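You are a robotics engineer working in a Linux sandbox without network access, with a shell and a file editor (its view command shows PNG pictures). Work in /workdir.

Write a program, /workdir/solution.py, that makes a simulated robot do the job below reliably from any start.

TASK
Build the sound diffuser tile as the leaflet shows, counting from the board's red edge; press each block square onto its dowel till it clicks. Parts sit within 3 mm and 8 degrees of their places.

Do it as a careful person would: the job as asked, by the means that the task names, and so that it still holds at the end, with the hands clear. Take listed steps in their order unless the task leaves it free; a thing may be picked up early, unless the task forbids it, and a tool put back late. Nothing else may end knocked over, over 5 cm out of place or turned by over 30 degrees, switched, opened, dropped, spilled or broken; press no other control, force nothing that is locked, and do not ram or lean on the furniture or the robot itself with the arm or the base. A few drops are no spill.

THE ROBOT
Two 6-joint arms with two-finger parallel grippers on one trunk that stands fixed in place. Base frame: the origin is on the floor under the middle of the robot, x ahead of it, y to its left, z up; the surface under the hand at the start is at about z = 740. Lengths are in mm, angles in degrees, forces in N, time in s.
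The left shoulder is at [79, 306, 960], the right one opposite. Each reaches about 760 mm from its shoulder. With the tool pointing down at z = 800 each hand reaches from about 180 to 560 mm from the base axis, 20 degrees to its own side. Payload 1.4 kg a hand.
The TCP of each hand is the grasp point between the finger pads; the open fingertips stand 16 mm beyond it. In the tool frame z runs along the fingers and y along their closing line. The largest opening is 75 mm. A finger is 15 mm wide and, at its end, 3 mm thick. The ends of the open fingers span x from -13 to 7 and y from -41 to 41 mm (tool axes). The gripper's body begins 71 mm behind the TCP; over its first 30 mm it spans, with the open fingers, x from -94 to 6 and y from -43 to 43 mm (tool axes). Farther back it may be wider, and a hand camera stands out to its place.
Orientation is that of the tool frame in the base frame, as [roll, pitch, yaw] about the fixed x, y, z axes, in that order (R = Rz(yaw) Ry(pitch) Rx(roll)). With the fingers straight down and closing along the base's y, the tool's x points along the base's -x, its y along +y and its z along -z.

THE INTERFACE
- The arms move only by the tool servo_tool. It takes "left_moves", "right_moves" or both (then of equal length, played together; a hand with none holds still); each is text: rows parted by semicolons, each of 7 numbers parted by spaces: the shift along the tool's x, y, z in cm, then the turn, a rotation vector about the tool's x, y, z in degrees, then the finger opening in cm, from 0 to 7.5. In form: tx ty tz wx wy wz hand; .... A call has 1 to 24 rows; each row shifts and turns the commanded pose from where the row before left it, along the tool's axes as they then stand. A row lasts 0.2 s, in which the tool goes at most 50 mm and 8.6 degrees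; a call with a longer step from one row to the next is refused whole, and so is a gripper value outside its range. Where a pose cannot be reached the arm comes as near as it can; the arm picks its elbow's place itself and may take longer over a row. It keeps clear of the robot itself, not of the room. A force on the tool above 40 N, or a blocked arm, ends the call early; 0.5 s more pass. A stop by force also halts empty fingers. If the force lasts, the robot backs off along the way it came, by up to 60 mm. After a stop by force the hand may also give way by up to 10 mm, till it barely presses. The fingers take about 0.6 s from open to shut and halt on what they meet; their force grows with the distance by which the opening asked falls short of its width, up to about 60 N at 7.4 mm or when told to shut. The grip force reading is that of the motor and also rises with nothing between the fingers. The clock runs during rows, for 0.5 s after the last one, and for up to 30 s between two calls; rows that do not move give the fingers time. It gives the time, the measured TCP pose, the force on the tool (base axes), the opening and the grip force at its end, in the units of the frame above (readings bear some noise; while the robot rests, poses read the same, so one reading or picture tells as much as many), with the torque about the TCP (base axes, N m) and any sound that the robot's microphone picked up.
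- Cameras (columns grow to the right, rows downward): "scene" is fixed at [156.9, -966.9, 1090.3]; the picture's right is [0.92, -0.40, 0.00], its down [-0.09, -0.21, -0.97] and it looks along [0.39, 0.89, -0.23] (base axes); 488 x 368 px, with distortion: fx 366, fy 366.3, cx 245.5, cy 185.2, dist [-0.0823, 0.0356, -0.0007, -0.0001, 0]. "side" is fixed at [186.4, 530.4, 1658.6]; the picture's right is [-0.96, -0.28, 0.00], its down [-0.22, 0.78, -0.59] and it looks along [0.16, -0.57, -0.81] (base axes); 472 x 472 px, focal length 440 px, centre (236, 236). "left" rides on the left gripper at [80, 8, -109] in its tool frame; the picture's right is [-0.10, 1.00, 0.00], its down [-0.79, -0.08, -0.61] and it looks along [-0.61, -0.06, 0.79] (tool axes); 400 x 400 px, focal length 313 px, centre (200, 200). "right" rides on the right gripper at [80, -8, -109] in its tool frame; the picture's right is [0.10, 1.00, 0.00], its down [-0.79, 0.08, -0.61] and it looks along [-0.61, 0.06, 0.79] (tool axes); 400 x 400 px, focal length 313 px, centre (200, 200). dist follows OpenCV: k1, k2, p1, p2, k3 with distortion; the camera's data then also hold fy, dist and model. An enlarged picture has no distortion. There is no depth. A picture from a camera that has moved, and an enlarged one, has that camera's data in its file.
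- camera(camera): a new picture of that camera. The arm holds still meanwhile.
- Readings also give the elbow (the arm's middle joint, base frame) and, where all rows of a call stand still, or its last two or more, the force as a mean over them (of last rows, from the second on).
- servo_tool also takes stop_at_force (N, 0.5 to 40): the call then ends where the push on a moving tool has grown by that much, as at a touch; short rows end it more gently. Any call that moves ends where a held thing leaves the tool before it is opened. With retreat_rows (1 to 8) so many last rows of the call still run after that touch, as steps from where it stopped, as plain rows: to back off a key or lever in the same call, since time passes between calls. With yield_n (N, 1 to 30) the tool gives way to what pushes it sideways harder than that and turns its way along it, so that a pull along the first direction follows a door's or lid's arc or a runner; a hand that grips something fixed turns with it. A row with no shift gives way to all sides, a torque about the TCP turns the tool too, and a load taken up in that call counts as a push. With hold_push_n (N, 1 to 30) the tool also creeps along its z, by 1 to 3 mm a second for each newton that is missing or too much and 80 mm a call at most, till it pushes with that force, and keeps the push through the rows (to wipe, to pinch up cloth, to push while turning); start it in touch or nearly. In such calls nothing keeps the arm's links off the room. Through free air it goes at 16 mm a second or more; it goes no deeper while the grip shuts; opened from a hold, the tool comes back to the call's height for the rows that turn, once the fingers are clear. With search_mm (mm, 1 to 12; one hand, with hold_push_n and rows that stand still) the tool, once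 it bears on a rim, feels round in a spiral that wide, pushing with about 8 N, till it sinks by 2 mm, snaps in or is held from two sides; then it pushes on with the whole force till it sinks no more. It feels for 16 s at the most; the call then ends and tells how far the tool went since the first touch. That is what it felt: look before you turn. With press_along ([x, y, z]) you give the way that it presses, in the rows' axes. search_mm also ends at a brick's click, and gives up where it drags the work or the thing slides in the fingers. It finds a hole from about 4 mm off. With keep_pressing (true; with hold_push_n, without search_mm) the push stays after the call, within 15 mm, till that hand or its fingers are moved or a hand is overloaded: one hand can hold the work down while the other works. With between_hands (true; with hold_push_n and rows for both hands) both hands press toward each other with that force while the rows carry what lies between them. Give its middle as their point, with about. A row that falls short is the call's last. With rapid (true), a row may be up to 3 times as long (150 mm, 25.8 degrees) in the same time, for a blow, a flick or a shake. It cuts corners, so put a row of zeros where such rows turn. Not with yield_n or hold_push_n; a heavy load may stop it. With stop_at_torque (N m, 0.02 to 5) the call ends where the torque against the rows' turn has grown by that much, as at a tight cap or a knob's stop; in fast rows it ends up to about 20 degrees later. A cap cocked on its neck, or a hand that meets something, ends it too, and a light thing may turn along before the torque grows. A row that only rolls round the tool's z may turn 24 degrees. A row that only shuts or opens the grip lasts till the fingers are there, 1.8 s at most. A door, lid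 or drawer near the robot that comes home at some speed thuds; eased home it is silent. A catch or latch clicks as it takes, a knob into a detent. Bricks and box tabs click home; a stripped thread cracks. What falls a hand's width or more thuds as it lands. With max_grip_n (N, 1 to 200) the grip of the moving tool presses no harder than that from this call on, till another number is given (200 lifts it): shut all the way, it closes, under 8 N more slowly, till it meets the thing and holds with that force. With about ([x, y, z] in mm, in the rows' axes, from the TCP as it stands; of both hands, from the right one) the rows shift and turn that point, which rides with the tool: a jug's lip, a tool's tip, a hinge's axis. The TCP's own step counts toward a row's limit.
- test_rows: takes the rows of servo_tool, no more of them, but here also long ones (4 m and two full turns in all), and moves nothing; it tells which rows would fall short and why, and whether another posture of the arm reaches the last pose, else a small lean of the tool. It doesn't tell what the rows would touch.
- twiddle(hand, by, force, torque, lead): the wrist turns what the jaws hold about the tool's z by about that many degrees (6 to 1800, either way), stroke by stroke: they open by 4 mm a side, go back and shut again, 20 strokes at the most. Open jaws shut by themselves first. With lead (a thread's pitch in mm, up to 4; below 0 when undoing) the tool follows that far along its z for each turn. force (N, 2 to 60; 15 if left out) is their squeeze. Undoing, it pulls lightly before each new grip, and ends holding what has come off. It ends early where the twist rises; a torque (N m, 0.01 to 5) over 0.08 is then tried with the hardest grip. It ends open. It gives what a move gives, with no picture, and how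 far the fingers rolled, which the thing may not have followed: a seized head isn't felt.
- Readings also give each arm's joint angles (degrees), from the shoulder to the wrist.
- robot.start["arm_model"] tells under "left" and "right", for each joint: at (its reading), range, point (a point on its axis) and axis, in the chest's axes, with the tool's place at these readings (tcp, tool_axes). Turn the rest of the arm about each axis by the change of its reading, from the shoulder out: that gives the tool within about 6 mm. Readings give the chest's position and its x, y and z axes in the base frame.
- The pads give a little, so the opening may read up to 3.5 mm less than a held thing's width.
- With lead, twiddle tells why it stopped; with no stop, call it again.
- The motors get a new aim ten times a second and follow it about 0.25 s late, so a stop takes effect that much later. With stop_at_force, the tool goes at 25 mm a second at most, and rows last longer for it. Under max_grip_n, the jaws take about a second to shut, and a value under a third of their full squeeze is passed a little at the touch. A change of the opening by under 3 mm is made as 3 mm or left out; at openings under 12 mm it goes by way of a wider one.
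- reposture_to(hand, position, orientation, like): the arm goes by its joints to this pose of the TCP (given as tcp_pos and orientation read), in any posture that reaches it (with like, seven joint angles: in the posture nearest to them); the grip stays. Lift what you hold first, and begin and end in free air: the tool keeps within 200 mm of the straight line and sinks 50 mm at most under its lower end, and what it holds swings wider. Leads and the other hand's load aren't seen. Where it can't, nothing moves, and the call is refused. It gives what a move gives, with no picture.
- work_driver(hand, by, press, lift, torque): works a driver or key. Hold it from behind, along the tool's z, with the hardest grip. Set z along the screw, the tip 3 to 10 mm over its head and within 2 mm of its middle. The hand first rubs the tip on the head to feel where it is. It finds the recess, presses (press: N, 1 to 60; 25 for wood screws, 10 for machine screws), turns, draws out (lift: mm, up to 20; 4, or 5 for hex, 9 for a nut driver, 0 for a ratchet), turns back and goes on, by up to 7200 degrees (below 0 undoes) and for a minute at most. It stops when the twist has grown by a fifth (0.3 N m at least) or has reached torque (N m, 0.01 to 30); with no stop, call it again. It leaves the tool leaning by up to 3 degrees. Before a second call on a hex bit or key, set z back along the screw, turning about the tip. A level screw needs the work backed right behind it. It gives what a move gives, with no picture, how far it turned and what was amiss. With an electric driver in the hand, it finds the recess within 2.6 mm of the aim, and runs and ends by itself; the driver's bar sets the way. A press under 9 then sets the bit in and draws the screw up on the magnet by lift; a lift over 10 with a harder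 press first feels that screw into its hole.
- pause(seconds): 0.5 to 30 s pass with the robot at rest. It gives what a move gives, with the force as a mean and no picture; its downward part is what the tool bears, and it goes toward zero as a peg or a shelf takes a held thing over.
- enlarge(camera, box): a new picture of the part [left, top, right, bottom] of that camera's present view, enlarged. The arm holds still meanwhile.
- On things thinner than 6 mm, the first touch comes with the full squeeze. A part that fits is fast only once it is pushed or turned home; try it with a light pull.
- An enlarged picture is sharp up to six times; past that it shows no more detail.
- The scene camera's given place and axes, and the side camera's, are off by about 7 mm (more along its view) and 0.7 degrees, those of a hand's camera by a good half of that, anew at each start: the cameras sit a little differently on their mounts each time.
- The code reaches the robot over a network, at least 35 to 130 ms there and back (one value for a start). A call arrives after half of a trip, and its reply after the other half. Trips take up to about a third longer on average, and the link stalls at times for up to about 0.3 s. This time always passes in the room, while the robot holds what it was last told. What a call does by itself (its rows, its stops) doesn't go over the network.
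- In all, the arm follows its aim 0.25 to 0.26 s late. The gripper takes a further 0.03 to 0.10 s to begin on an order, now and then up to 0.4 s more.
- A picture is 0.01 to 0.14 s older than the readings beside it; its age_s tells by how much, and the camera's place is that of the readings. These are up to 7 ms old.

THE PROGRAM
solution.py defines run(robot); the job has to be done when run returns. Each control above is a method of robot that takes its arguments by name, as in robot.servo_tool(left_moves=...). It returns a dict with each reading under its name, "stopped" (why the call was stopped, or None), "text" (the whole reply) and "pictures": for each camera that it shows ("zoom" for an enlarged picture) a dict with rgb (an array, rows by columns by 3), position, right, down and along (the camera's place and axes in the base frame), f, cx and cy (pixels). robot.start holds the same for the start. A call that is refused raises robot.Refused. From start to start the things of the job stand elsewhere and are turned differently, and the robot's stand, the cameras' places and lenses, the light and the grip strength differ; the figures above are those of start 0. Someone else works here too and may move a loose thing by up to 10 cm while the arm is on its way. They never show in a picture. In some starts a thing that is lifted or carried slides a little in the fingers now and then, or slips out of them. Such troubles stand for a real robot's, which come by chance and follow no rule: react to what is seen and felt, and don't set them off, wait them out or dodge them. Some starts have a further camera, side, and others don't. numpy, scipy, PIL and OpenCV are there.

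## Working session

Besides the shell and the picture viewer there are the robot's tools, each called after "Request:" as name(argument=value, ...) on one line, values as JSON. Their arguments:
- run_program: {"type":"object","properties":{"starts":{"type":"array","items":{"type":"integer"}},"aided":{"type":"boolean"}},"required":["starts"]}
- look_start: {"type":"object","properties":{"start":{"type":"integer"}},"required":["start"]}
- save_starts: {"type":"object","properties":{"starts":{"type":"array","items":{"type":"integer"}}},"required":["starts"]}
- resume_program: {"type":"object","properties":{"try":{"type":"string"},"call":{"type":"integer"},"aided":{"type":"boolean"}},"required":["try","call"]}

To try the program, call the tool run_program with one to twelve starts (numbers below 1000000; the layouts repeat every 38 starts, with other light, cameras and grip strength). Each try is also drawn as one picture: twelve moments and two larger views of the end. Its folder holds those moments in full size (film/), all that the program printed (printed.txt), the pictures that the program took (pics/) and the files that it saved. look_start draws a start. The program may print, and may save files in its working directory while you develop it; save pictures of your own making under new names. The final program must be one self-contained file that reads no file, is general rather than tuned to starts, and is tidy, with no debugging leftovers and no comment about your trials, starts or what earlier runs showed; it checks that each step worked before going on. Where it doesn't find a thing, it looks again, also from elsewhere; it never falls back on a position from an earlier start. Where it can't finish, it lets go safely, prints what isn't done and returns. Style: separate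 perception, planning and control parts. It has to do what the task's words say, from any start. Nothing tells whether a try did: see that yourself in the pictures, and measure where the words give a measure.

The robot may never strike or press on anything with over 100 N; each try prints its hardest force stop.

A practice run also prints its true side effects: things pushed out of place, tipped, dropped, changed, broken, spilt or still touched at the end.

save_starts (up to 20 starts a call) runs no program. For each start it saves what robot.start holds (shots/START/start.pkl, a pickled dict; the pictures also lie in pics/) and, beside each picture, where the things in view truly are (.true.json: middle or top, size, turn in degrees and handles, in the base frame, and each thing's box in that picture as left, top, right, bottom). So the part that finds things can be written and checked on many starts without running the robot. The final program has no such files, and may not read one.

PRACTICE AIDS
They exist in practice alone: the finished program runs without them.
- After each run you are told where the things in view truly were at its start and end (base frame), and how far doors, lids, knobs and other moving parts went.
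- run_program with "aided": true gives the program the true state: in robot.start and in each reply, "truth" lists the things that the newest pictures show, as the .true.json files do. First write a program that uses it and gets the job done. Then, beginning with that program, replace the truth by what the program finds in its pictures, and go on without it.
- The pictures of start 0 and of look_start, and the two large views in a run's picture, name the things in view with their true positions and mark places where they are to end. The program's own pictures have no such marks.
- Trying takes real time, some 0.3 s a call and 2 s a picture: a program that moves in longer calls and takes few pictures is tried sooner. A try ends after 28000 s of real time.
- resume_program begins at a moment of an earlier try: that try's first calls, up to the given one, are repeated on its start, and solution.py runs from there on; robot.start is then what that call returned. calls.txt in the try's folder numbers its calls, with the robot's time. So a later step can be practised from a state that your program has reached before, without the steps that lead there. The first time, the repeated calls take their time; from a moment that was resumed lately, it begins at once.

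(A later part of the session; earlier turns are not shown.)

Request:
run_program(starts=[401,412,423,434,445,456,467,478,489,500,511,522], aided=true)

```text
start 401: the program ran to its end; ended at 906 s after 492 calls; force stops 0; side effects: none; picture: runs/036_start401/film.png
truly, at the start (base frame, mm): dowel board middle [465.0, -40.0, 756.0], turned -90.0 degrees; purple block middle [376.0, 250.0, 780.0], turned 20.0 degrees; beige block middle [305.0, 37.0, 755.0], turned -18.0 degrees; grey block middle [414.0, -264.0, 792.0], turned -35.0 degrees; orange block middle [320.0, -80.0, 767.0], turned 127.0 degrees; beige block middle [432.0, 110.0, 755.0], turned 45.0 degrees; grey block middle [355.0, 158.0, 792.0], turned 9.0 degrees; orange block middle [311.0, 244.0, 767.0], turned 76.0 degrees; purple block middle [319.0, -221.0, 780.0], turned 49.0 degrees; orange block middle [497.0, 183.0, 767.0], turned -57.0 degrees; purple block middle [427.0, 178.0, 780.0], turned 88.0 degrees; beige block middle [519.0, -204.0, 755.0], turned 78.0 degrees; grey block middle [503.0, -271.0, 792.0], turned 2.0 degrees; orange block middle [338.0, -305.0, 767.0], turned 83.0 degrees; beige block middle [518.0, 107.0, 755.0], turned -138.0 degrees; grey block middle [567.0, 176.0, 792.0], turned 1.0 degrees
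truly, at the end (base frame, mm): dowel board middle [464.0, -39.0, 756.0], turned -90.0 degrees; purple block middle [444.0, -59.0, 800.0], turned 90.0 degrees; beige block middle [524.0, -19.0, 775.0], turned -90.0 degrees; grey block middle [484.0, -19.0, 813.0], turned 0.0 degrees; orange block middle [524.0, -99.0, 788.0], turned 90.0 degrees; beige block middle [404.0, -60.0, 775.0], turned 0.0 degrees; grey block middle [524.0, -59.0, 813.0], turned -90.0 degrees; orange block middle [444.0, 21.0, 788.0], turned 90.0 degrees; purple block middle [484.0, -99.0, 800.0], turned 0.0 degrees; orange block middle [404.0, -20.0, 788.0], turned 179.0 degrees; purple block middle [524.0, 21.0, 800.0], turned 89.0 degrees; beige block middle [444.0, -99.0, 775.0], turned 0.0 degrees; grey block middle [404.0, -100.0, 813.0], turned -1.0 degrees; orange block middle [484.0, -59.0, 788.0], turned -90.0 degrees; beige block middle [484.0, 21.0, 775.0], turned 89.0 degrees; grey block middle [404.0, 20.0, 813.0], turned -91.0 degrees
The tile is built: every block clicked onto its dowel.

start 412: the program ran to its end; ended at 987 s after 525 calls; force stops 0; side effects: none; picture: runs/036_start412/film.png
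truly, at the start (base frame, mm): dowel board middle [456.0, -85.0, 756.0], turned -95.0 degrees; purple block middle [427.0, 142.0, 780.0], turned 156.0 degrees; beige block middle [300.0, -18.0, 755.0], turned 125.0 degrees; grey block middle [362.0, -307.0, 792.0], turned -59.0 degrees; orange block middle [664.0, -359.0, 767.0], turned 74.0 degrees; beige block middle [508.0, -348.0, 755.0], turned -68.0 degrees; grey block middle [532.0, 74.0, 792.0], turned -120.0 degrees; orange block middle [343.0, 119.0, 767.0], turned -93.0 degrees; purple block middle [302.0, -160.0, 780.0], turned -74.0 degrees; orange block middle [704.0, 184.0, 767.0], turned -127.0 degrees; purple block middle [434.0, 66.0, 780.0], turned -104.0 degrees; beige block middle [335.0, -229.0, 755.0], turned -83.0 degrees; grey block middle [526.0, -267.0, 792.0], turned 134.0 degrees; orange block middle [441.0, -249.0, 767.0], turned -118.0 degrees; beige block middle [503.0, 158.0, 755.0], turned 126.0 degrees; grey block middle [334.0, 177.0, 792.0], turned 167.0 degrees
truly, at the end (base frame, mm): dowel board middle [455.0, -85.0, 756.0], turned -95.0 degrees; purple block middle [520.0, -31.0, 800.0], turned 175.0 degrees; beige block middle [480.0, -27.0, 775.0], turned 175.0 degrees; grey block middle [513.0, -110.0, 813.0], turned -94.0 degrees; orange block middle [397.0, -60.0, 788.0], turned 176.0 degrees; beige block middle [516.0, -71.0, 775.0], turned 86.0 degrees; grey block middle [400.0, -21.0, 813.0], turned 174.0 degrees; orange block middle [440.0, -24.0, 788.0], turned -5.0 degrees; purple block middle [470.0, -147.0, 800.0], turned -5.0 degrees; orange block middle [473.0, -107.0, 788.0], turned -95.0 degrees; purple block middle [433.0, -104.0, 800.0], turned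 -95.0 degrees; beige block middle [430.0, -144.0, 775.0], turned 86.0 degrees; grey block middle [476.0, -67.0, 813.0], turned 175.0 degrees; orange block middle [510.0, -150.0, 788.0], turned -95.0 degrees; beige block middle [393.0, -100.0, 775.0], turned 85.0 degrees; grey block middle [390.0, -140.0, 813.0], turned 176.0 degrees
The tile is built: every block clicked onto its dowel.

start 423: the program ran to its end; ended at 1036 s after 536 calls; force stops 0; side effects: none; picture: runs/036_start423/film.png
truly, at the start (base frame, mm): dowel board middle [415.0, -90.0, 756.0], turned -90.0 degrees; purple block middle [476.0, 165.0, 780.0], turned -171.0 degrees; beige block middle [307.0, 65.0, 755.0], turned -66.0 degrees; grey block middle [267.0, -361.0, 792.0], turned -51.0 degrees; orange block middle [381.0, -365.0, 767.0], turned 148.0 degrees; beige block middle [263.0, -101.0, 755.0], turned -21.0 degrees; grey block middle [342.0, 163.0, 792.0], turned -57.0 degrees; orange block middle [369.0, 98.0, 767.0], turned -180.0 degrees; purple block middle [243.0, -236.0, 780.0], turned 125.0 degrees; orange block middle [238.0, 65.0, 767.0], turned 166.0 degrees; purple block middle [498.0, 73.0, 780.0], turned -83.0 degrees; beige block middle [277.0, -171.0, 755.0], turned -7.0 degrees; grey block middle [490.0, -297.0, 792.0], turned -25.0 degrees; orange block middle [349.0, -280.0, 767.0], turned 45.0 degrees; beige block middle [436.0, 92.0, 755.0], turned -88.0 degrees; grey block middle [555.0, 175.0, 792.0], turned 5.0 degrees
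truly, at the end (base frame, mm): dowel board middle [415.0, -90.0, 756.0], turned -90.0 degrees; purple block middle [475.0, -30.0, 800.0], turned 90.0 degrees; beige block middle [355.0, -111.0, 775.0], turned 90.0 degrees; grey block middle [435.0, -70.0, 813.0], turned 0.0 degrees; orange block middle [435.0, -110.0, 788.0], turned -91.0 degrees; beige block middle [475.0, -70.0, 775.0], turned 0.0 degrees; grey block middle [355.0, -151.0, 813.0], turned 1.0 degrees; orange block middle [395.0, -30.0, 788.0], turned -90.0 degrees; purple block middle [435.0, -150.0, 800.0], turned 90.0 degrees; orange block middle [355.0, -71.0, 788.0], turned 90.0 degrees; purple block middle [395.0, -110.0, 800.0], turned 0.0 degrees; beige block middle [435.0, -30.0, 775.0], turned 0.0 degrees; grey block middle [475.0, -110.0, 813.0], turned 0.0 degrees; orange block middle [475.0, -150.0, 788.0], turned -180.0 degrees; beige block middle [395.0, -150.0, 775.0], turned 0.0 degrees; grey block middle [355.0, -31.0, 813.0], turned 0.0 degrees
The tile is built: every block clicked onto its dowel.

start 434: the program ran to its end; ended at 884 s after 491 calls; force stops 0; side effects: none; picture: runs/036_start434/film.png
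truly, at the start (base frame, mm): dowel board middle [365.0, -25.0, 756.0], turned -91.0 degrees; purple block middle [356.0, 190.0, 780.0], turned -159.0 degrees; beige block middle [212.0, 53.0, 755.0], turned 27.0 degrees; grey block middle [440.0, -234.0, 792.0], turned 40.0 degrees; orange block middle [346.0, -191.0, 767.0], turned -157.0 degrees; beige block middle [276.0, -181.0, 755.0], turned 174.0 degrees; grey block middle [481.0, 245.0, 792.0], turned -23.0 degrees; orange block middle [239.0, 246.0, 767.0], turned 106.0 degrees; purple block middle [308.0, -346.0, 780.0], turned -10.0 degrees; orange block middle [451.0, 183.0, 767.0], turned 166.0 degrees; purple block middle [450.0, 120.0, 780.0], turned -95.0 degrees; beige block middle [224.0, -246.0, 755.0], turned 118.0 degrees; grey block middle [493.0, -337.0, 792.0], turned -24.0 degrees; orange block middle [322.0, -280.0, 767.0], turned -45.0 degrees; beige block middle [339.0, 125.0, 755.0], turned -76.0 degrees; grey block middle [375.0, 259.0, 792.0], turned 86.0 degrees
truly, at the end (base frame, mm): dowel board middle [365.0, -25.0, 756.0], turned -91.0 degrees; purple block middle [345.0, -44.0, 800.0], turned -90.0 degrees; beige block middle [305.0, -44.0, 775.0], turned 89.0 degrees; grey block middle [385.0, -5.0, 813.0], turned 179.0 degrees; orange block middle [424.0, -85.0, 788.0], turned 179.0 degrees; beige block middle [386.0, 35.0, 775.0], turned -91.0 degrees; grey block middle [306.0, 36.0, 813.0], turned -90.0 degrees; orange block middle [346.0, 36.0, 788.0], turned 179.0 degrees; purple block middle [384.0, -85.0, 800.0], turned -1.0 degrees; orange block middle [305.0, -4.0, 788.0], turned 178.0 degrees; purple block middle [426.0, 35.0, 800.0], turned 180.0 degrees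; beige block middle [344.0, -84.0, 775.0], turned 179.0 degrees; grey block middle [425.0, -45.0, 813.0], turned -91.0 degrees; orange block middle [385.0, -45.0, 788.0], turned -1.0 degrees; beige block middle [425.0, -5.0, 775.0], turned -92.0 degrees; grey block middle [304.0, -84.0, 813.0], turned -91.0 degrees
The tile is built: every block clicked onto its dowel.

start 445: the program ran to its end; ended at 1012 s after 544 calls; force stops 0; side effects: none; picture: runs/036_start445/film.png
truly, at the start (base frame, mm): dowel board middle [406.0, -30.0, 756.0], turned -91.0 degrees; purple block middle [456.0, 243.0, 780.0], turned 104.0 degrees; beige block middle [262.0, -40.0, 755.0], turned -31.0 degrees; grey block middle [382.0, -318.0, 792.0], turned -110.0 degrees; orange block middle [301.0, -235.0, 767.0], turned -88.0 degrees; beige block middle [393.0, -216.0, 755.0], turned 10.0 degrees; grey block middle [330.0, 126.0, 792.0], turned 10.0 degrees; orange block middle [261.0, 42.0, 767.0], turned -151.0 degrees; purple block middle [499.0, -191.0, 780.0], turned -106.0 degrees; orange block middle [494.0, 168.0, 767.0], turned -45.0 degrees; purple block middle [319.0, 195.0, 780.0], turned -104.0 degrees; beige block middle [300.0, -326.0, 755.0], turned -80.0 degrees; grey block middle [458.0, -286.0, 792.0], turned 92.0 degrees; orange block middle [572.0, -336.0, 767.0], turned -4.0 degrees; beige block middle [393.0, 125.0, 755.0], turned -151.0 degrees; grey block middle [610.0, 239.0, 792.0], turned -149.0 degrees
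truly, at the end (base frame, mm): dowel board middle [405.0, -30.0, 756.0], turned -91.0 degrees; purple block middle [385.0, -50.0, 800.0], turned 90.0 degrees; beige block middle [466.0, -11.0, 775.0], turned 89.0 degrees; grey block middle [465.0, -51.0, 813.0], turned 179.0 degrees; orange block middle [425.0, -51.0, 788.0], turned -1.0 degrees; beige block middle [426.0, 29.0, 775.0], turned -1.0 degrees; grey block middle [346.0, 31.0, 813.0], turned -1.0 degrees; orange block middle [464.0, -91.0, 788.0], turned 179.0 degrees; purple block middle [424.0, -91.0, 800.0], turned 179.0 degrees; orange block middle [386.0, 30.0, 788.0], turned -1.0 degrees; purple block middle [466.0, 29.0, 800.0], turned 89.0 degrees; beige block middle [384.0, -90.0, 775.0], turned -91.0 degrees; grey block middle [426.0, -11.0, 813.0], turned 89.0 degrees; orange block middle [346.0, -9.0, 788.0], turned 89.0 degrees; beige block middle [345.0, -49.0, 775.0], turned -92.0 degrees; grey block middle [344.0, -89.0, 813.0], turned 88.0 degrees
The tile is built: every block clicked onto its dowel.

start 456: the program ran to its end; ended at 1104 s after 586 calls; force stops 0; side effects: none; picture: runs/036_start456/film.png
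truly, at the start (base frame, mm): dowel board middle [497.0, -151.0, 756.0], turned -87.0 degrees; purple block middle [517.0, 138.0, 780.0], turned 21.0 degrees; beige block middle [607.0, 126.0, 755.0], turned -48.0 degrees; grey block middle [386.0, -440.0, 792.0], turned 100.0 degrees; orange block middle [763.0, -428.0, 767.0], turned -39.0 degrees; beige block middle [367.0, -326.0, 755.0], turned -92.0 degrees; grey block middle [355.0, 54.0, 792.0], turned 56.0 degrees; orange block middle [348.0, -54.0, 767.0], turned 100.0 degrees; purple block middle [453.0, -378.0, 780.0], turned -151.0 degrees; orange block middle [432.0, 34.0, 767.0], turned -122.0 degrees; purple block middle [586.0, 30.0, 780.0], turned 105.0 degrees; beige block middle [353.0, -192.0, 755.0], turned 79.0 degrees; grey block middle [575.0, -377.0, 792.0], turned -7.0 degrees; orange block middle [495.0, -296.0, 767.0], turned -114.0 degrees; beige block middle [432.0, -296.0, 755.0], turned 102.0 degrees; grey block middle [520.0, 44.0, 792.0], turned 172.0 degrees
truly, at the end (base frame, mm): dowel board middle [497.0, -151.0, 756.0], turned -87.0 degrees; purple block middle [520.0, -210.0, 800.0], turned 3.0 degrees; beige block middle [438.0, -174.0, 775.0], turned 2.0 degrees; grey block middle [434.0, -94.0, 813.0], turned -178.0 degrees; orange block middle [436.0, -134.0, 788.0], turned -178.0 degrees; beige block middle [514.0, -90.0, 775.0], turned -88.0 degrees; grey block middle [516.0, -130.0, 813.0], turned -88.0 degrees; orange block middle [560.0, -208.0, 788.0], turned -177.0 degrees; purple block middle [554.0, -88.0, 800.0], turned -177.0 degrees; orange block middle [474.0, -92.0, 788.0], turned 93.0 degrees; purple block middle [478.0, -172.0, 800.0], turned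 -178.0 degrees; beige block middle [556.0, -128.0, 775.0], turned 2.0 degrees; grey block middle [558.0, -168.0, 813.0], turned 3.0 degrees; orange block middle [518.0, -170.0, 788.0], turned -88.0 degrees; beige block middle [480.0, -212.0, 775.0], turned -178.0 degrees; grey block middle [440.0, -214.0, 813.0], turned -177.0 degrees
The tile is built: every block clicked onto its dowel.

start 467: the program ran to its end; ended at 1001 s after 540 calls; force stops 0; side effects: none; picture: runs/036_start467/film.png
truly, at the start (base frame, mm): dowel board middle [458.0, -140.0, 756.0], turned 78.0 degrees; purple block middle [520.0, 47.0, 780.0], turned -126.0 degrees; beige block middle [285.0, -137.0, 755.0], turned 178.0 degrees; grey block middle [632.0, -410.0, 792.0], turned 149.0 degrees; orange block middle [318.0, -365.0, 767.0], turned -76.0 degrees; beige block middle [392.0, -402.0, 755.0], turned 5.0 degrees; grey block middle [372.0, 53.0, 792.0], turned 99.0 degrees; orange block middle [366.0, 141.0, 767.0], turned 112.0 degrees; purple block middle [449.0, -311.0, 780.0], turned -48.0 degrees; orange block middle [306.0, 29.0, 767.0], turned -115.0 degrees; purple block middle [434.0, 47.0, 780.0], turned -91.0 degrees; beige block middle [369.0, -297.0, 755.0], turned -91.0 degrees; grey block middle [466.0, -393.0, 792.0], turned -127.0 degrees; orange block middle [314.0, -466.0, 767.0], turned 7.0 degrees; beige block middle [701.0, 145.0, 755.0], turned -121.0 degrees; grey block middle [434.0, 106.0, 792.0], turned 76.0 degrees
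truly, at the end (base frame, mm): dowel board middle [458.0, -141.0, 756.0], turned 78.0 degrees; purple block middle [451.0, -78.0, 800.0], turned 168.0 degrees; beige block middle [490.0, -87.0, 775.0], turned 168.0 degrees; grey block middle [403.0, -109.0, 813.0], turned 168.0 degrees; orange block middle [512.0, -173.0, 788.0], turned -12.0 degrees; beige block middle [426.0, -196.0, 775.0], turned 79.0 degrees; grey block middle [504.0, -212.0, 813.0], turned 167.0 degrees; orange block middle [465.0, -204.0, 788.0], turned 78.0 degrees; purple block middle [481.0, -126.0, 800.0], turned -12.0 degrees; orange block middle [412.0, -70.0, 788.0], turned 168.0 degrees; purple block middle [387.0, -187.0, 800.0], turned -11.0 degrees; beige block middle [521.0, -134.0, 775.0], turned -12.0 degrees; grey block middle [434.0, -156.0, 813.0], turned -101.0 degrees; orange block middle [442.0, -117.0, 788.0], turned 78.0 degrees; beige block middle [395.0, -148.0, 775.0], turned -101.0 degrees; grey block middle [529.0, -95.0, 813.0], turned -12.0 degrees
The tile is built: every block clicked onto its dowel.

start 478: the program ran to its end; ended at 1067 s after 578 calls; force stops 0; side effects: none; picture: runs/036_start478/film.png
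truly, at the start (base frame, mm): dowel board middle [518.0, -135.0, 756.0], turned -91.0 degrees; purple block middle [368.0, -74.0, 780.0], turned 62.0 degrees; beige block middle [620.0, 103.0, 755.0], turned -32.0 degrees; grey block middle [480.0, -365.0, 792.0], turned -96.0 degrees; orange block middle [579.0, -447.0, 767.0], turned -136.0 degrees; beige block middle [512.0, 33.0, 755.0], turned -13.0 degrees; grey block middle [536.0, 112.0, 792.0], turned 81.0 degrees; orange block middle [705.0, 179.0, 767.0], turned -128.0 degrees; purple block middle [421.0, -302.0, 780.0], turned -30.0 degrees; orange block middle [534.0, -303.0, 767.0], turned -24.0 degrees; purple block middle [414.0, 100.0, 780.0], turned -7.0 degrees; beige block middle [610.0, -299.0, 755.0], turned 123.0 degrees; grey block middle [563.0, -363.0, 792.0], turned -89.0 degrees; orange block middle [361.0, -398.0, 767.0], turned -66.0 degrees; beige block middle [369.0, -159.0, 755.0], turned 92.0 degrees; grey block middle [393.0, 39.0, 792.0], turned 174.0 degrees
truly, at the end (base frame, mm): dowel board middle [515.0, -135.0, 756.0], turned -90.0 degrees; purple block middle [575.0, -74.0, 800.0], turned 1.0 degrees; beige block middle [455.0, -155.0, 775.0], turned 0.0 degrees; grey block middle [455.0, -75.0, 813.0], turned 1.0 degrees; orange block middle [495.0, -75.0, 788.0], turned -89.0 degrees; beige block middle [535.0, -74.0, 775.0], turned -90.0 degrees; grey block middle [455.0, -195.0, 813.0], turned -179.0 degrees; orange block middle [455.0, -115.0, 788.0], turned 91.0 degrees; purple block middle [495.0, -155.0, 800.0], turned -90.0 degrees; orange block middle [575.0, -194.0, 788.0], turned -89.0 degrees; purple block middle [535.0, -194.0, 800.0], turned 1.0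 degrees; beige block middle [495.0, -195.0, 775.0], turned 90.0 degrees; grey block middle [535.0, -114.0, 813.0], turned -91.0 degrees; orange block middle [535.0, -154.0, 788.0], turned 1.0 degrees; beige block middle [575.0, -114.0, 775.0], turned 0.0 degrees; grey block middle [575.0, -154.0, 813.0], turned -180.0 degrees
The tile is built: every block clicked onto its dowel.

start 489: the program ran to its end; ended at 1066 s after 557 calls; force stops 0; side effects: none; picture: runs/036_start489/film.png
truly, at the start (base frame, mm): dowel board middle [470.0, -119.0, 756.0], turned -88.0 degrees; purple block middle [324.0, -43.0, 780.0], turned -149.0 degrees; beige block middle [348.0, -261.0, 755.0], turned 88.0 degrees; grey block middle [378.0, -461.0, 792.0], turned 21.0 degrees; orange block middle [303.0, -433.0, 767.0], turned 99.0 degrees; beige block middle [384.0, -370.0, 755.0], turned 130.0 degrees; grey block middle [305.0, 126.0, 792.0], turned -150.0 degrees; orange block middle [490.0, 139.0, 767.0], turned 131.0 degrees; purple block middle [446.0, -316.0, 780.0], turned 91.0 degrees; orange block middle [406.0, 63.0, 767.0], turned -95.0 degrees; purple block middle [477.0, 54.0, 780.0], turned -145.0 degrees; beige block middle [292.0, -329.0, 755.0], turned 88.0 degrees; grey block middle [524.0, -407.0, 792.0], turned -128.0 degrees; orange block middle [535.0, -315.0, 767.0], turned 137.0 degrees; beige block middle [375.0, 123.0, 755.0], turned 107.0 degrees; grey block middle [613.0, 142.0, 792.0], turned 147.0 degrees
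truly, at the end (base frame, mm): dowel board middle [470.0, -119.0, 756.0], turned -88.0 degrees; purple block middle [451.0, -140.0, 800.0], turned -88.0 degrees; beige block middle [529.0, -97.0, 775.0], turned 92.0 degrees; grey block middle [413.0, -182.0, 813.0], turned -88.0 degrees; orange block middle [409.0, -102.0, 788.0], turned -88.0 degrees; beige block middle [453.0, -180.0, 775.0], turned -178.0 degrees; grey block middle [489.0, -99.0, 813.0], turned -178.0 degrees; orange block middle [448.0, -60.0, 788.0], turned 92.0 degrees; purple block middle [493.0, -178.0, 800.0], turned -178.0 degrees; orange block middle [491.0, -139.0, 788.0], turned 2.0 degrees; purple block middle [528.0, -57.0, 800.0], turned -178.0 degrees; beige block middle [488.0, -59.0, 775.0], turned 92.0 degrees; grey block middle [531.0, -137.0, 813.0], turned -177.0 degrees; orange block middle [533.0, -177.0, 788.0], turned -178.0 degrees; beige block middle [411.0, -142.0, 775.0], turned 93.0 degrees; grey block middle [408.0, -62.0, 813.0], turned -178.0 degrees
The tile is built: every block clicked onto its dowel.

start 500: the program ran to its end; ended at 967 s after 501 calls; force stops 0; side effects: none; picture: runs/036_start500/film.png
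truly, at the start (base frame, mm): dowel board middle [415.0, -40.0, 756.0], turned -90.0 degrees; purple block middle [434.0, 207.0, 780.0], turned 28.0 degrees; beige block middle [295.0, 272.0, 755.0], turned -150.0 degrees; grey block middle [301.0, -203.0, 792.0], turned -85.0 degrees; orange block middle [291.0, -261.0, 767.0], turned -176.0 degrees; beige block middle [425.0, -222.0, 755.0], turned -170.0 degrees; grey block middle [327.0, 181.0, 792.0], turned -172.0 degrees; orange block middle [280.0, 102.0, 767.0], turned 160.0 degrees; purple block middle [438.0, -293.0, 780.0], turned -178.0 degrees; orange block middle [354.0, 106.0, 767.0], turned 80.0 degrees; purple block middle [454.0, 112.0, 780.0], turned -62.0 degrees; beige block middle [494.0, -224.0, 755.0], turned -153.0 degrees; grey block middle [274.0, -371.0, 792.0], turned -85.0 degrees; orange block middle [353.0, -281.0, 767.0], turned 16.0 degrees; beige block middle [257.0, -50.0, 755.0], turned 1.0 degrees; grey block middle [517.0, 235.0, 792.0], turned 116.0 degrees
truly, at the end (base frame, mm): dowel board middle [415.0, -40.0, 756.0], turned -90.0 degrees; purple block middle [475.0, 20.0, 800.0], turned -90.0 degrees; beige block middle [355.0, -60.0, 775.0], turned 180.0 degrees; grey block middle [475.0, -60.0, 813.0], turned -90.0 degrees; orange block middle [435.0, -60.0, 788.0], turned 0.0 degrees; beige block middle [395.0, -100.0, 775.0], turned 179.0 degrees; grey block middle [355.0, 20.0, 813.0], turned 90.0 degrees; orange block middle [475.0, -100.0, 788.0], turned 90.0 degrees; purple block middle [435.0, -100.0, 800.0], turned 180.0 degrees; orange block middle [395.0, 20.0, 788.0], turned 180.0 degrees; purple block middle [395.0, -60.0, 800.0], turned -90.0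 degrees; beige block middle [435.0, 20.0, 775.0], turned -90.0 degrees; grey block middle [435.0, -20.0, 813.0], turned 0.0 degrees; orange block middle [355.0, -20.0, 788.0], turned 89.0 degrees; beige block middle [475.0, -20.0, 775.0], turned -90.0 degrees; grey block middle [355.0, -100.0, 813.0], turned -1.0 degrees
The tile is built: every block clicked onto its dowel.

start 511: the program ran to its end; ended at 1016 s after 524 calls; force stops 0; side effects: none; picture: runs/036_start511/film.png
truly, at the start (base frame, mm): dowel board middle [468.0, 11.0, 756.0], turned -88.0 degrees; purple block middle [314.0, 22.0, 780.0], turned 90.0 degrees; beige block middle [559.0, 278.0, 755.0], turned -57.0 degrees; grey block middle [485.0, -171.0, 792.0], turned -121.0 degrees; orange block middle [409.0, -169.0, 767.0], turned 124.0 degrees; beige block middle [385.0, -272.0, 755.0], turned 175.0 degrees; grey block middle [454.0, 232.0, 792.0], turned -119.0 degrees; orange block middle [509.0, 164.0, 767.0], turned 116.0 degrees; purple block middle [531.0, -320.0, 780.0], turned 170.0 degrees; orange block middle [385.0, 219.0, 767.0], turned 48.0 degrees; purple block middle [660.0, 281.0, 780.0], turned -47.0 degrees; beige block middle [319.0, -254.0, 755.0], turned -95.0 degrees; grey block middle [463.0, -237.0, 792.0], turned -114.0 degrees; orange block middle [315.0, -44.0, 767.0], turned 142.0 degrees; beige block middle [315.0, 129.0, 755.0], turned -20.0 degrees; grey block middle [347.0, 288.0, 792.0], turned 0.0 degrees
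truly, at the end (base frame, mm): dowel board middle [466.0, 10.0, 756.0], turned -89.0 degrees; purple block middle [525.0, 71.0, 800.0], turned -179.0 degrees; beige block middle [526.0, 31.0, 775.0], turned 1.0 degrees; grey block middle [527.0, -9.0, 813.0], turned -179.0 degrees; orange block middle [528.0, -49.0, 788.0], turned -178.0 degrees; beige block middle [407.0, -12.0, 775.0], turned 1.0 degrees; grey block middle [486.0, 30.0, 813.0], turned 91.0 degrees; orange block middle [487.0, -10.0, 788.0], turned -179.0 degrees; purple block middle [488.0, -50.0, 800.0], turned -89.0 degrees; orange block middle [406.0, 28.0, 788.0], turned 91.0 degrees; purple block middle [447.0, -11.0, 800.0], turned 1.0 degrees; beige block middle [485.0, 70.0, 775.0], turned -179.0 degrees; grey block middle [405.0, 68.0, 813.0], turned -179.0 degrees; orange block middle [445.0, 69.0, 788.0], turned -89.0 degrees; beige block middle [448.0, -51.0, 775.0], turned 2.0 degrees; grey block middle [408.0, -52.0, 813.0], turned -88.0 degrees
The tile is built: every block clicked onto its dowel.

start 522: the program ran to its end; ended at 1050 s after 555 calls; force stops 0; side effects: none; picture: runs/036_start522/film.png
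truly, at the start (base frame, mm): dowel board middle [469.0, -60.0, 756.0], turned -84.0 degrees; purple block middle [375.0, 97.0, 780.0], turned -33.0 degrees; beige block middle [304.0, 16.0, 755.0], turned 138.0 degrees; grey block middle [340.0, -365.0, 792.0], turned 71.0 degrees; orange block middle [313.0, -199.0, 767.0], turned -125.0 degrees; beige block middle [464.0, -297.0, 755.0], turned -70.0 degrees; grey block middle [396.0, 190.0, 792.0], turned -171.0 degrees; orange block middle [335.0, 168.0, 767.0], turned -100.0 degrees; purple block middle [543.0, -233.0, 780.0], turned 87.0 degrees; orange block middle [490.0, 250.0, 767.0], turned -43.0 degrees; purple block middle [528.0, 169.0, 780.0], turned 0.0 degrees; beige block middle [316.0, -88.0, 755.0], turned -120.0 degrees; grey block middle [418.0, -221.0, 792.0], turned -18.0 degrees; orange block middle [395.0, -293.0, 767.0], turned 116.0 degrees; beige block middle [463.0, 111.0, 755.0], turned -86.0 degrees; grey block middle [718.0, 226.0, 792.0], turned 99.0 degrees
truly, at the end (base frame, mm): dowel board middle [469.0, -61.0, 756.0], turned -84.0 degrees; purple block middle [451.0, -83.0, 800.0], turned 96.0 degrees; beige block middle [483.0, 1.0, 775.0], turned 95.0 degrees; grey block middle [487.0, -39.0, 813.0], turned -175.0 degrees; orange block middle [535.0, -115.0, 788.0], turned -84.0 degrees; beige block middle [455.0, -123.0, 775.0], turned -85.0 degrees; grey block middle [404.0, -7.0, 813.0], turned -174.0 degrees; orange block middle [408.0, -47.0, 788.0], turned -176.0 degrees; purple block middle [495.0, -119.0, 800.0], turned 95.0 degrees; orange block middle [443.0, -3.0, 788.0], turned 6.0 degrees; purple block middle [523.0, 5.0, 800.0], turned 6.0 degrees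; beige block middle [527.0, -35.0, 775.0], turned -175.0 degrees; grey block middle [531.0, -75.0, 813.0], turned -84.0 degrees; orange block middle [491.0, -79.0, 788.0], turned -84.0 degrees; beige block middle [412.0, -87.0, 775.0], turned -84.0 degrees; grey block middle [416.0, -127.0, 813.0], turned 7.0 degrees
The tile is built: every block clicked onto its dowel.
```

```bash
cd /workdir; for r in runs/036_*; do echo "== $r"; grep -E "SETBACK|NOTE|SLID" $r/log.txt | cut -c1-140 | head -12; grep -c "pressed.*False" $r/log.txt; done
```

```text
== runs/036_start401
SLID 99 375 [ 1.1 -3.4  1.4] [-1.3 -0.9 -0.9]
SLID 100 380 [-1.   4.5 -1.1] [ 0.6  0.2 -0.2]
0
== runs/036_start412
0
== runs/036_start423
SLID 61 215 [  0.1  -2.3 -22.2] [-3.   0.3 -0.1]
SLID 100 385 [ 0.3 -0.2 -3.7] [-0.  -2.2 -0.5]
SLID 106 418 [ 0.1 -0.1 -3.2] [-0.2 -0.4 -0.5]
SETBACK 877.3 459 the block slipped from the left hand
0
== runs/036_start434
SLID 33 90 [-1.1 -0.2 -4.3] [ 0.3 -1.5 -0.6]
SLID 63 218 [-0.2  0.8 -2.7] [-3.2 -0.1  0.4]
0
== runs/036_start445
NOTE retake 58 205
SETBACK 406.0 208 the orange block isn't where it was
0
== runs/036_start456
SLID 47 159 [-0.7 -0.3 -4.6] [-0.5 -1.9 -0.2]
SLID 71 263 [-0.1 -3.6  2.8] [ 0.5  1.1 -0.8]
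SLID 74 280 [ 1.2  0.2 -4.6] [ 0.3 -0.5  0.5]
0
== runs/036_start467
0
== runs/036_start478
SLID 39 120 [ 2.9  0.2 -0.7] [-0.   0.9  0.2]
SLID 60 218 [-0.1  0.2 -3.1] [-0. -2.  0.]
SLID 72 273 [-0.1 -2.4 -0.9] [ 0.9  0.5 -0.1]
0
== runs/036_start489
SLID 116 456 [13.4 -1.3  3.4] [ -2.6 -20.7   2.7]
SETBACK 870.3 456 the grey block has slid in the fingers
SLID 117 460 [-13.5   2.1   1.5] [ 2.7 20.9 -2.1]
0
== runs/036_start500
SLID 39 115 [-0.   3.  -0.1] [-0.3  0.3 -0.1]
SLID 50 164 [-0.   1.3 -1.8] [2.4 0.2 0.1]
SLID 55 186 [  0.1  -2.3 -13.2] [-3.8 -0.3  0.2]
SLID 62 220 [-0.1 -1.7 -2.7] [-2.7 -0.2  0.4]
SLID 81 307 [ 0.3  0.  -3.6] [-0.  -1.4 -0.1]
0
== runs/036_start511
0
== runs/036_start522
SETBACK 169.8 89 the beige block isn't where it was
SLID 88 335 [ 0.6 -1.  -0.7] [-2.2  0.7  0. ]
SLID 126 508 [2.2 0.4 2.2] [0.5 0.6 0.4]
0
```

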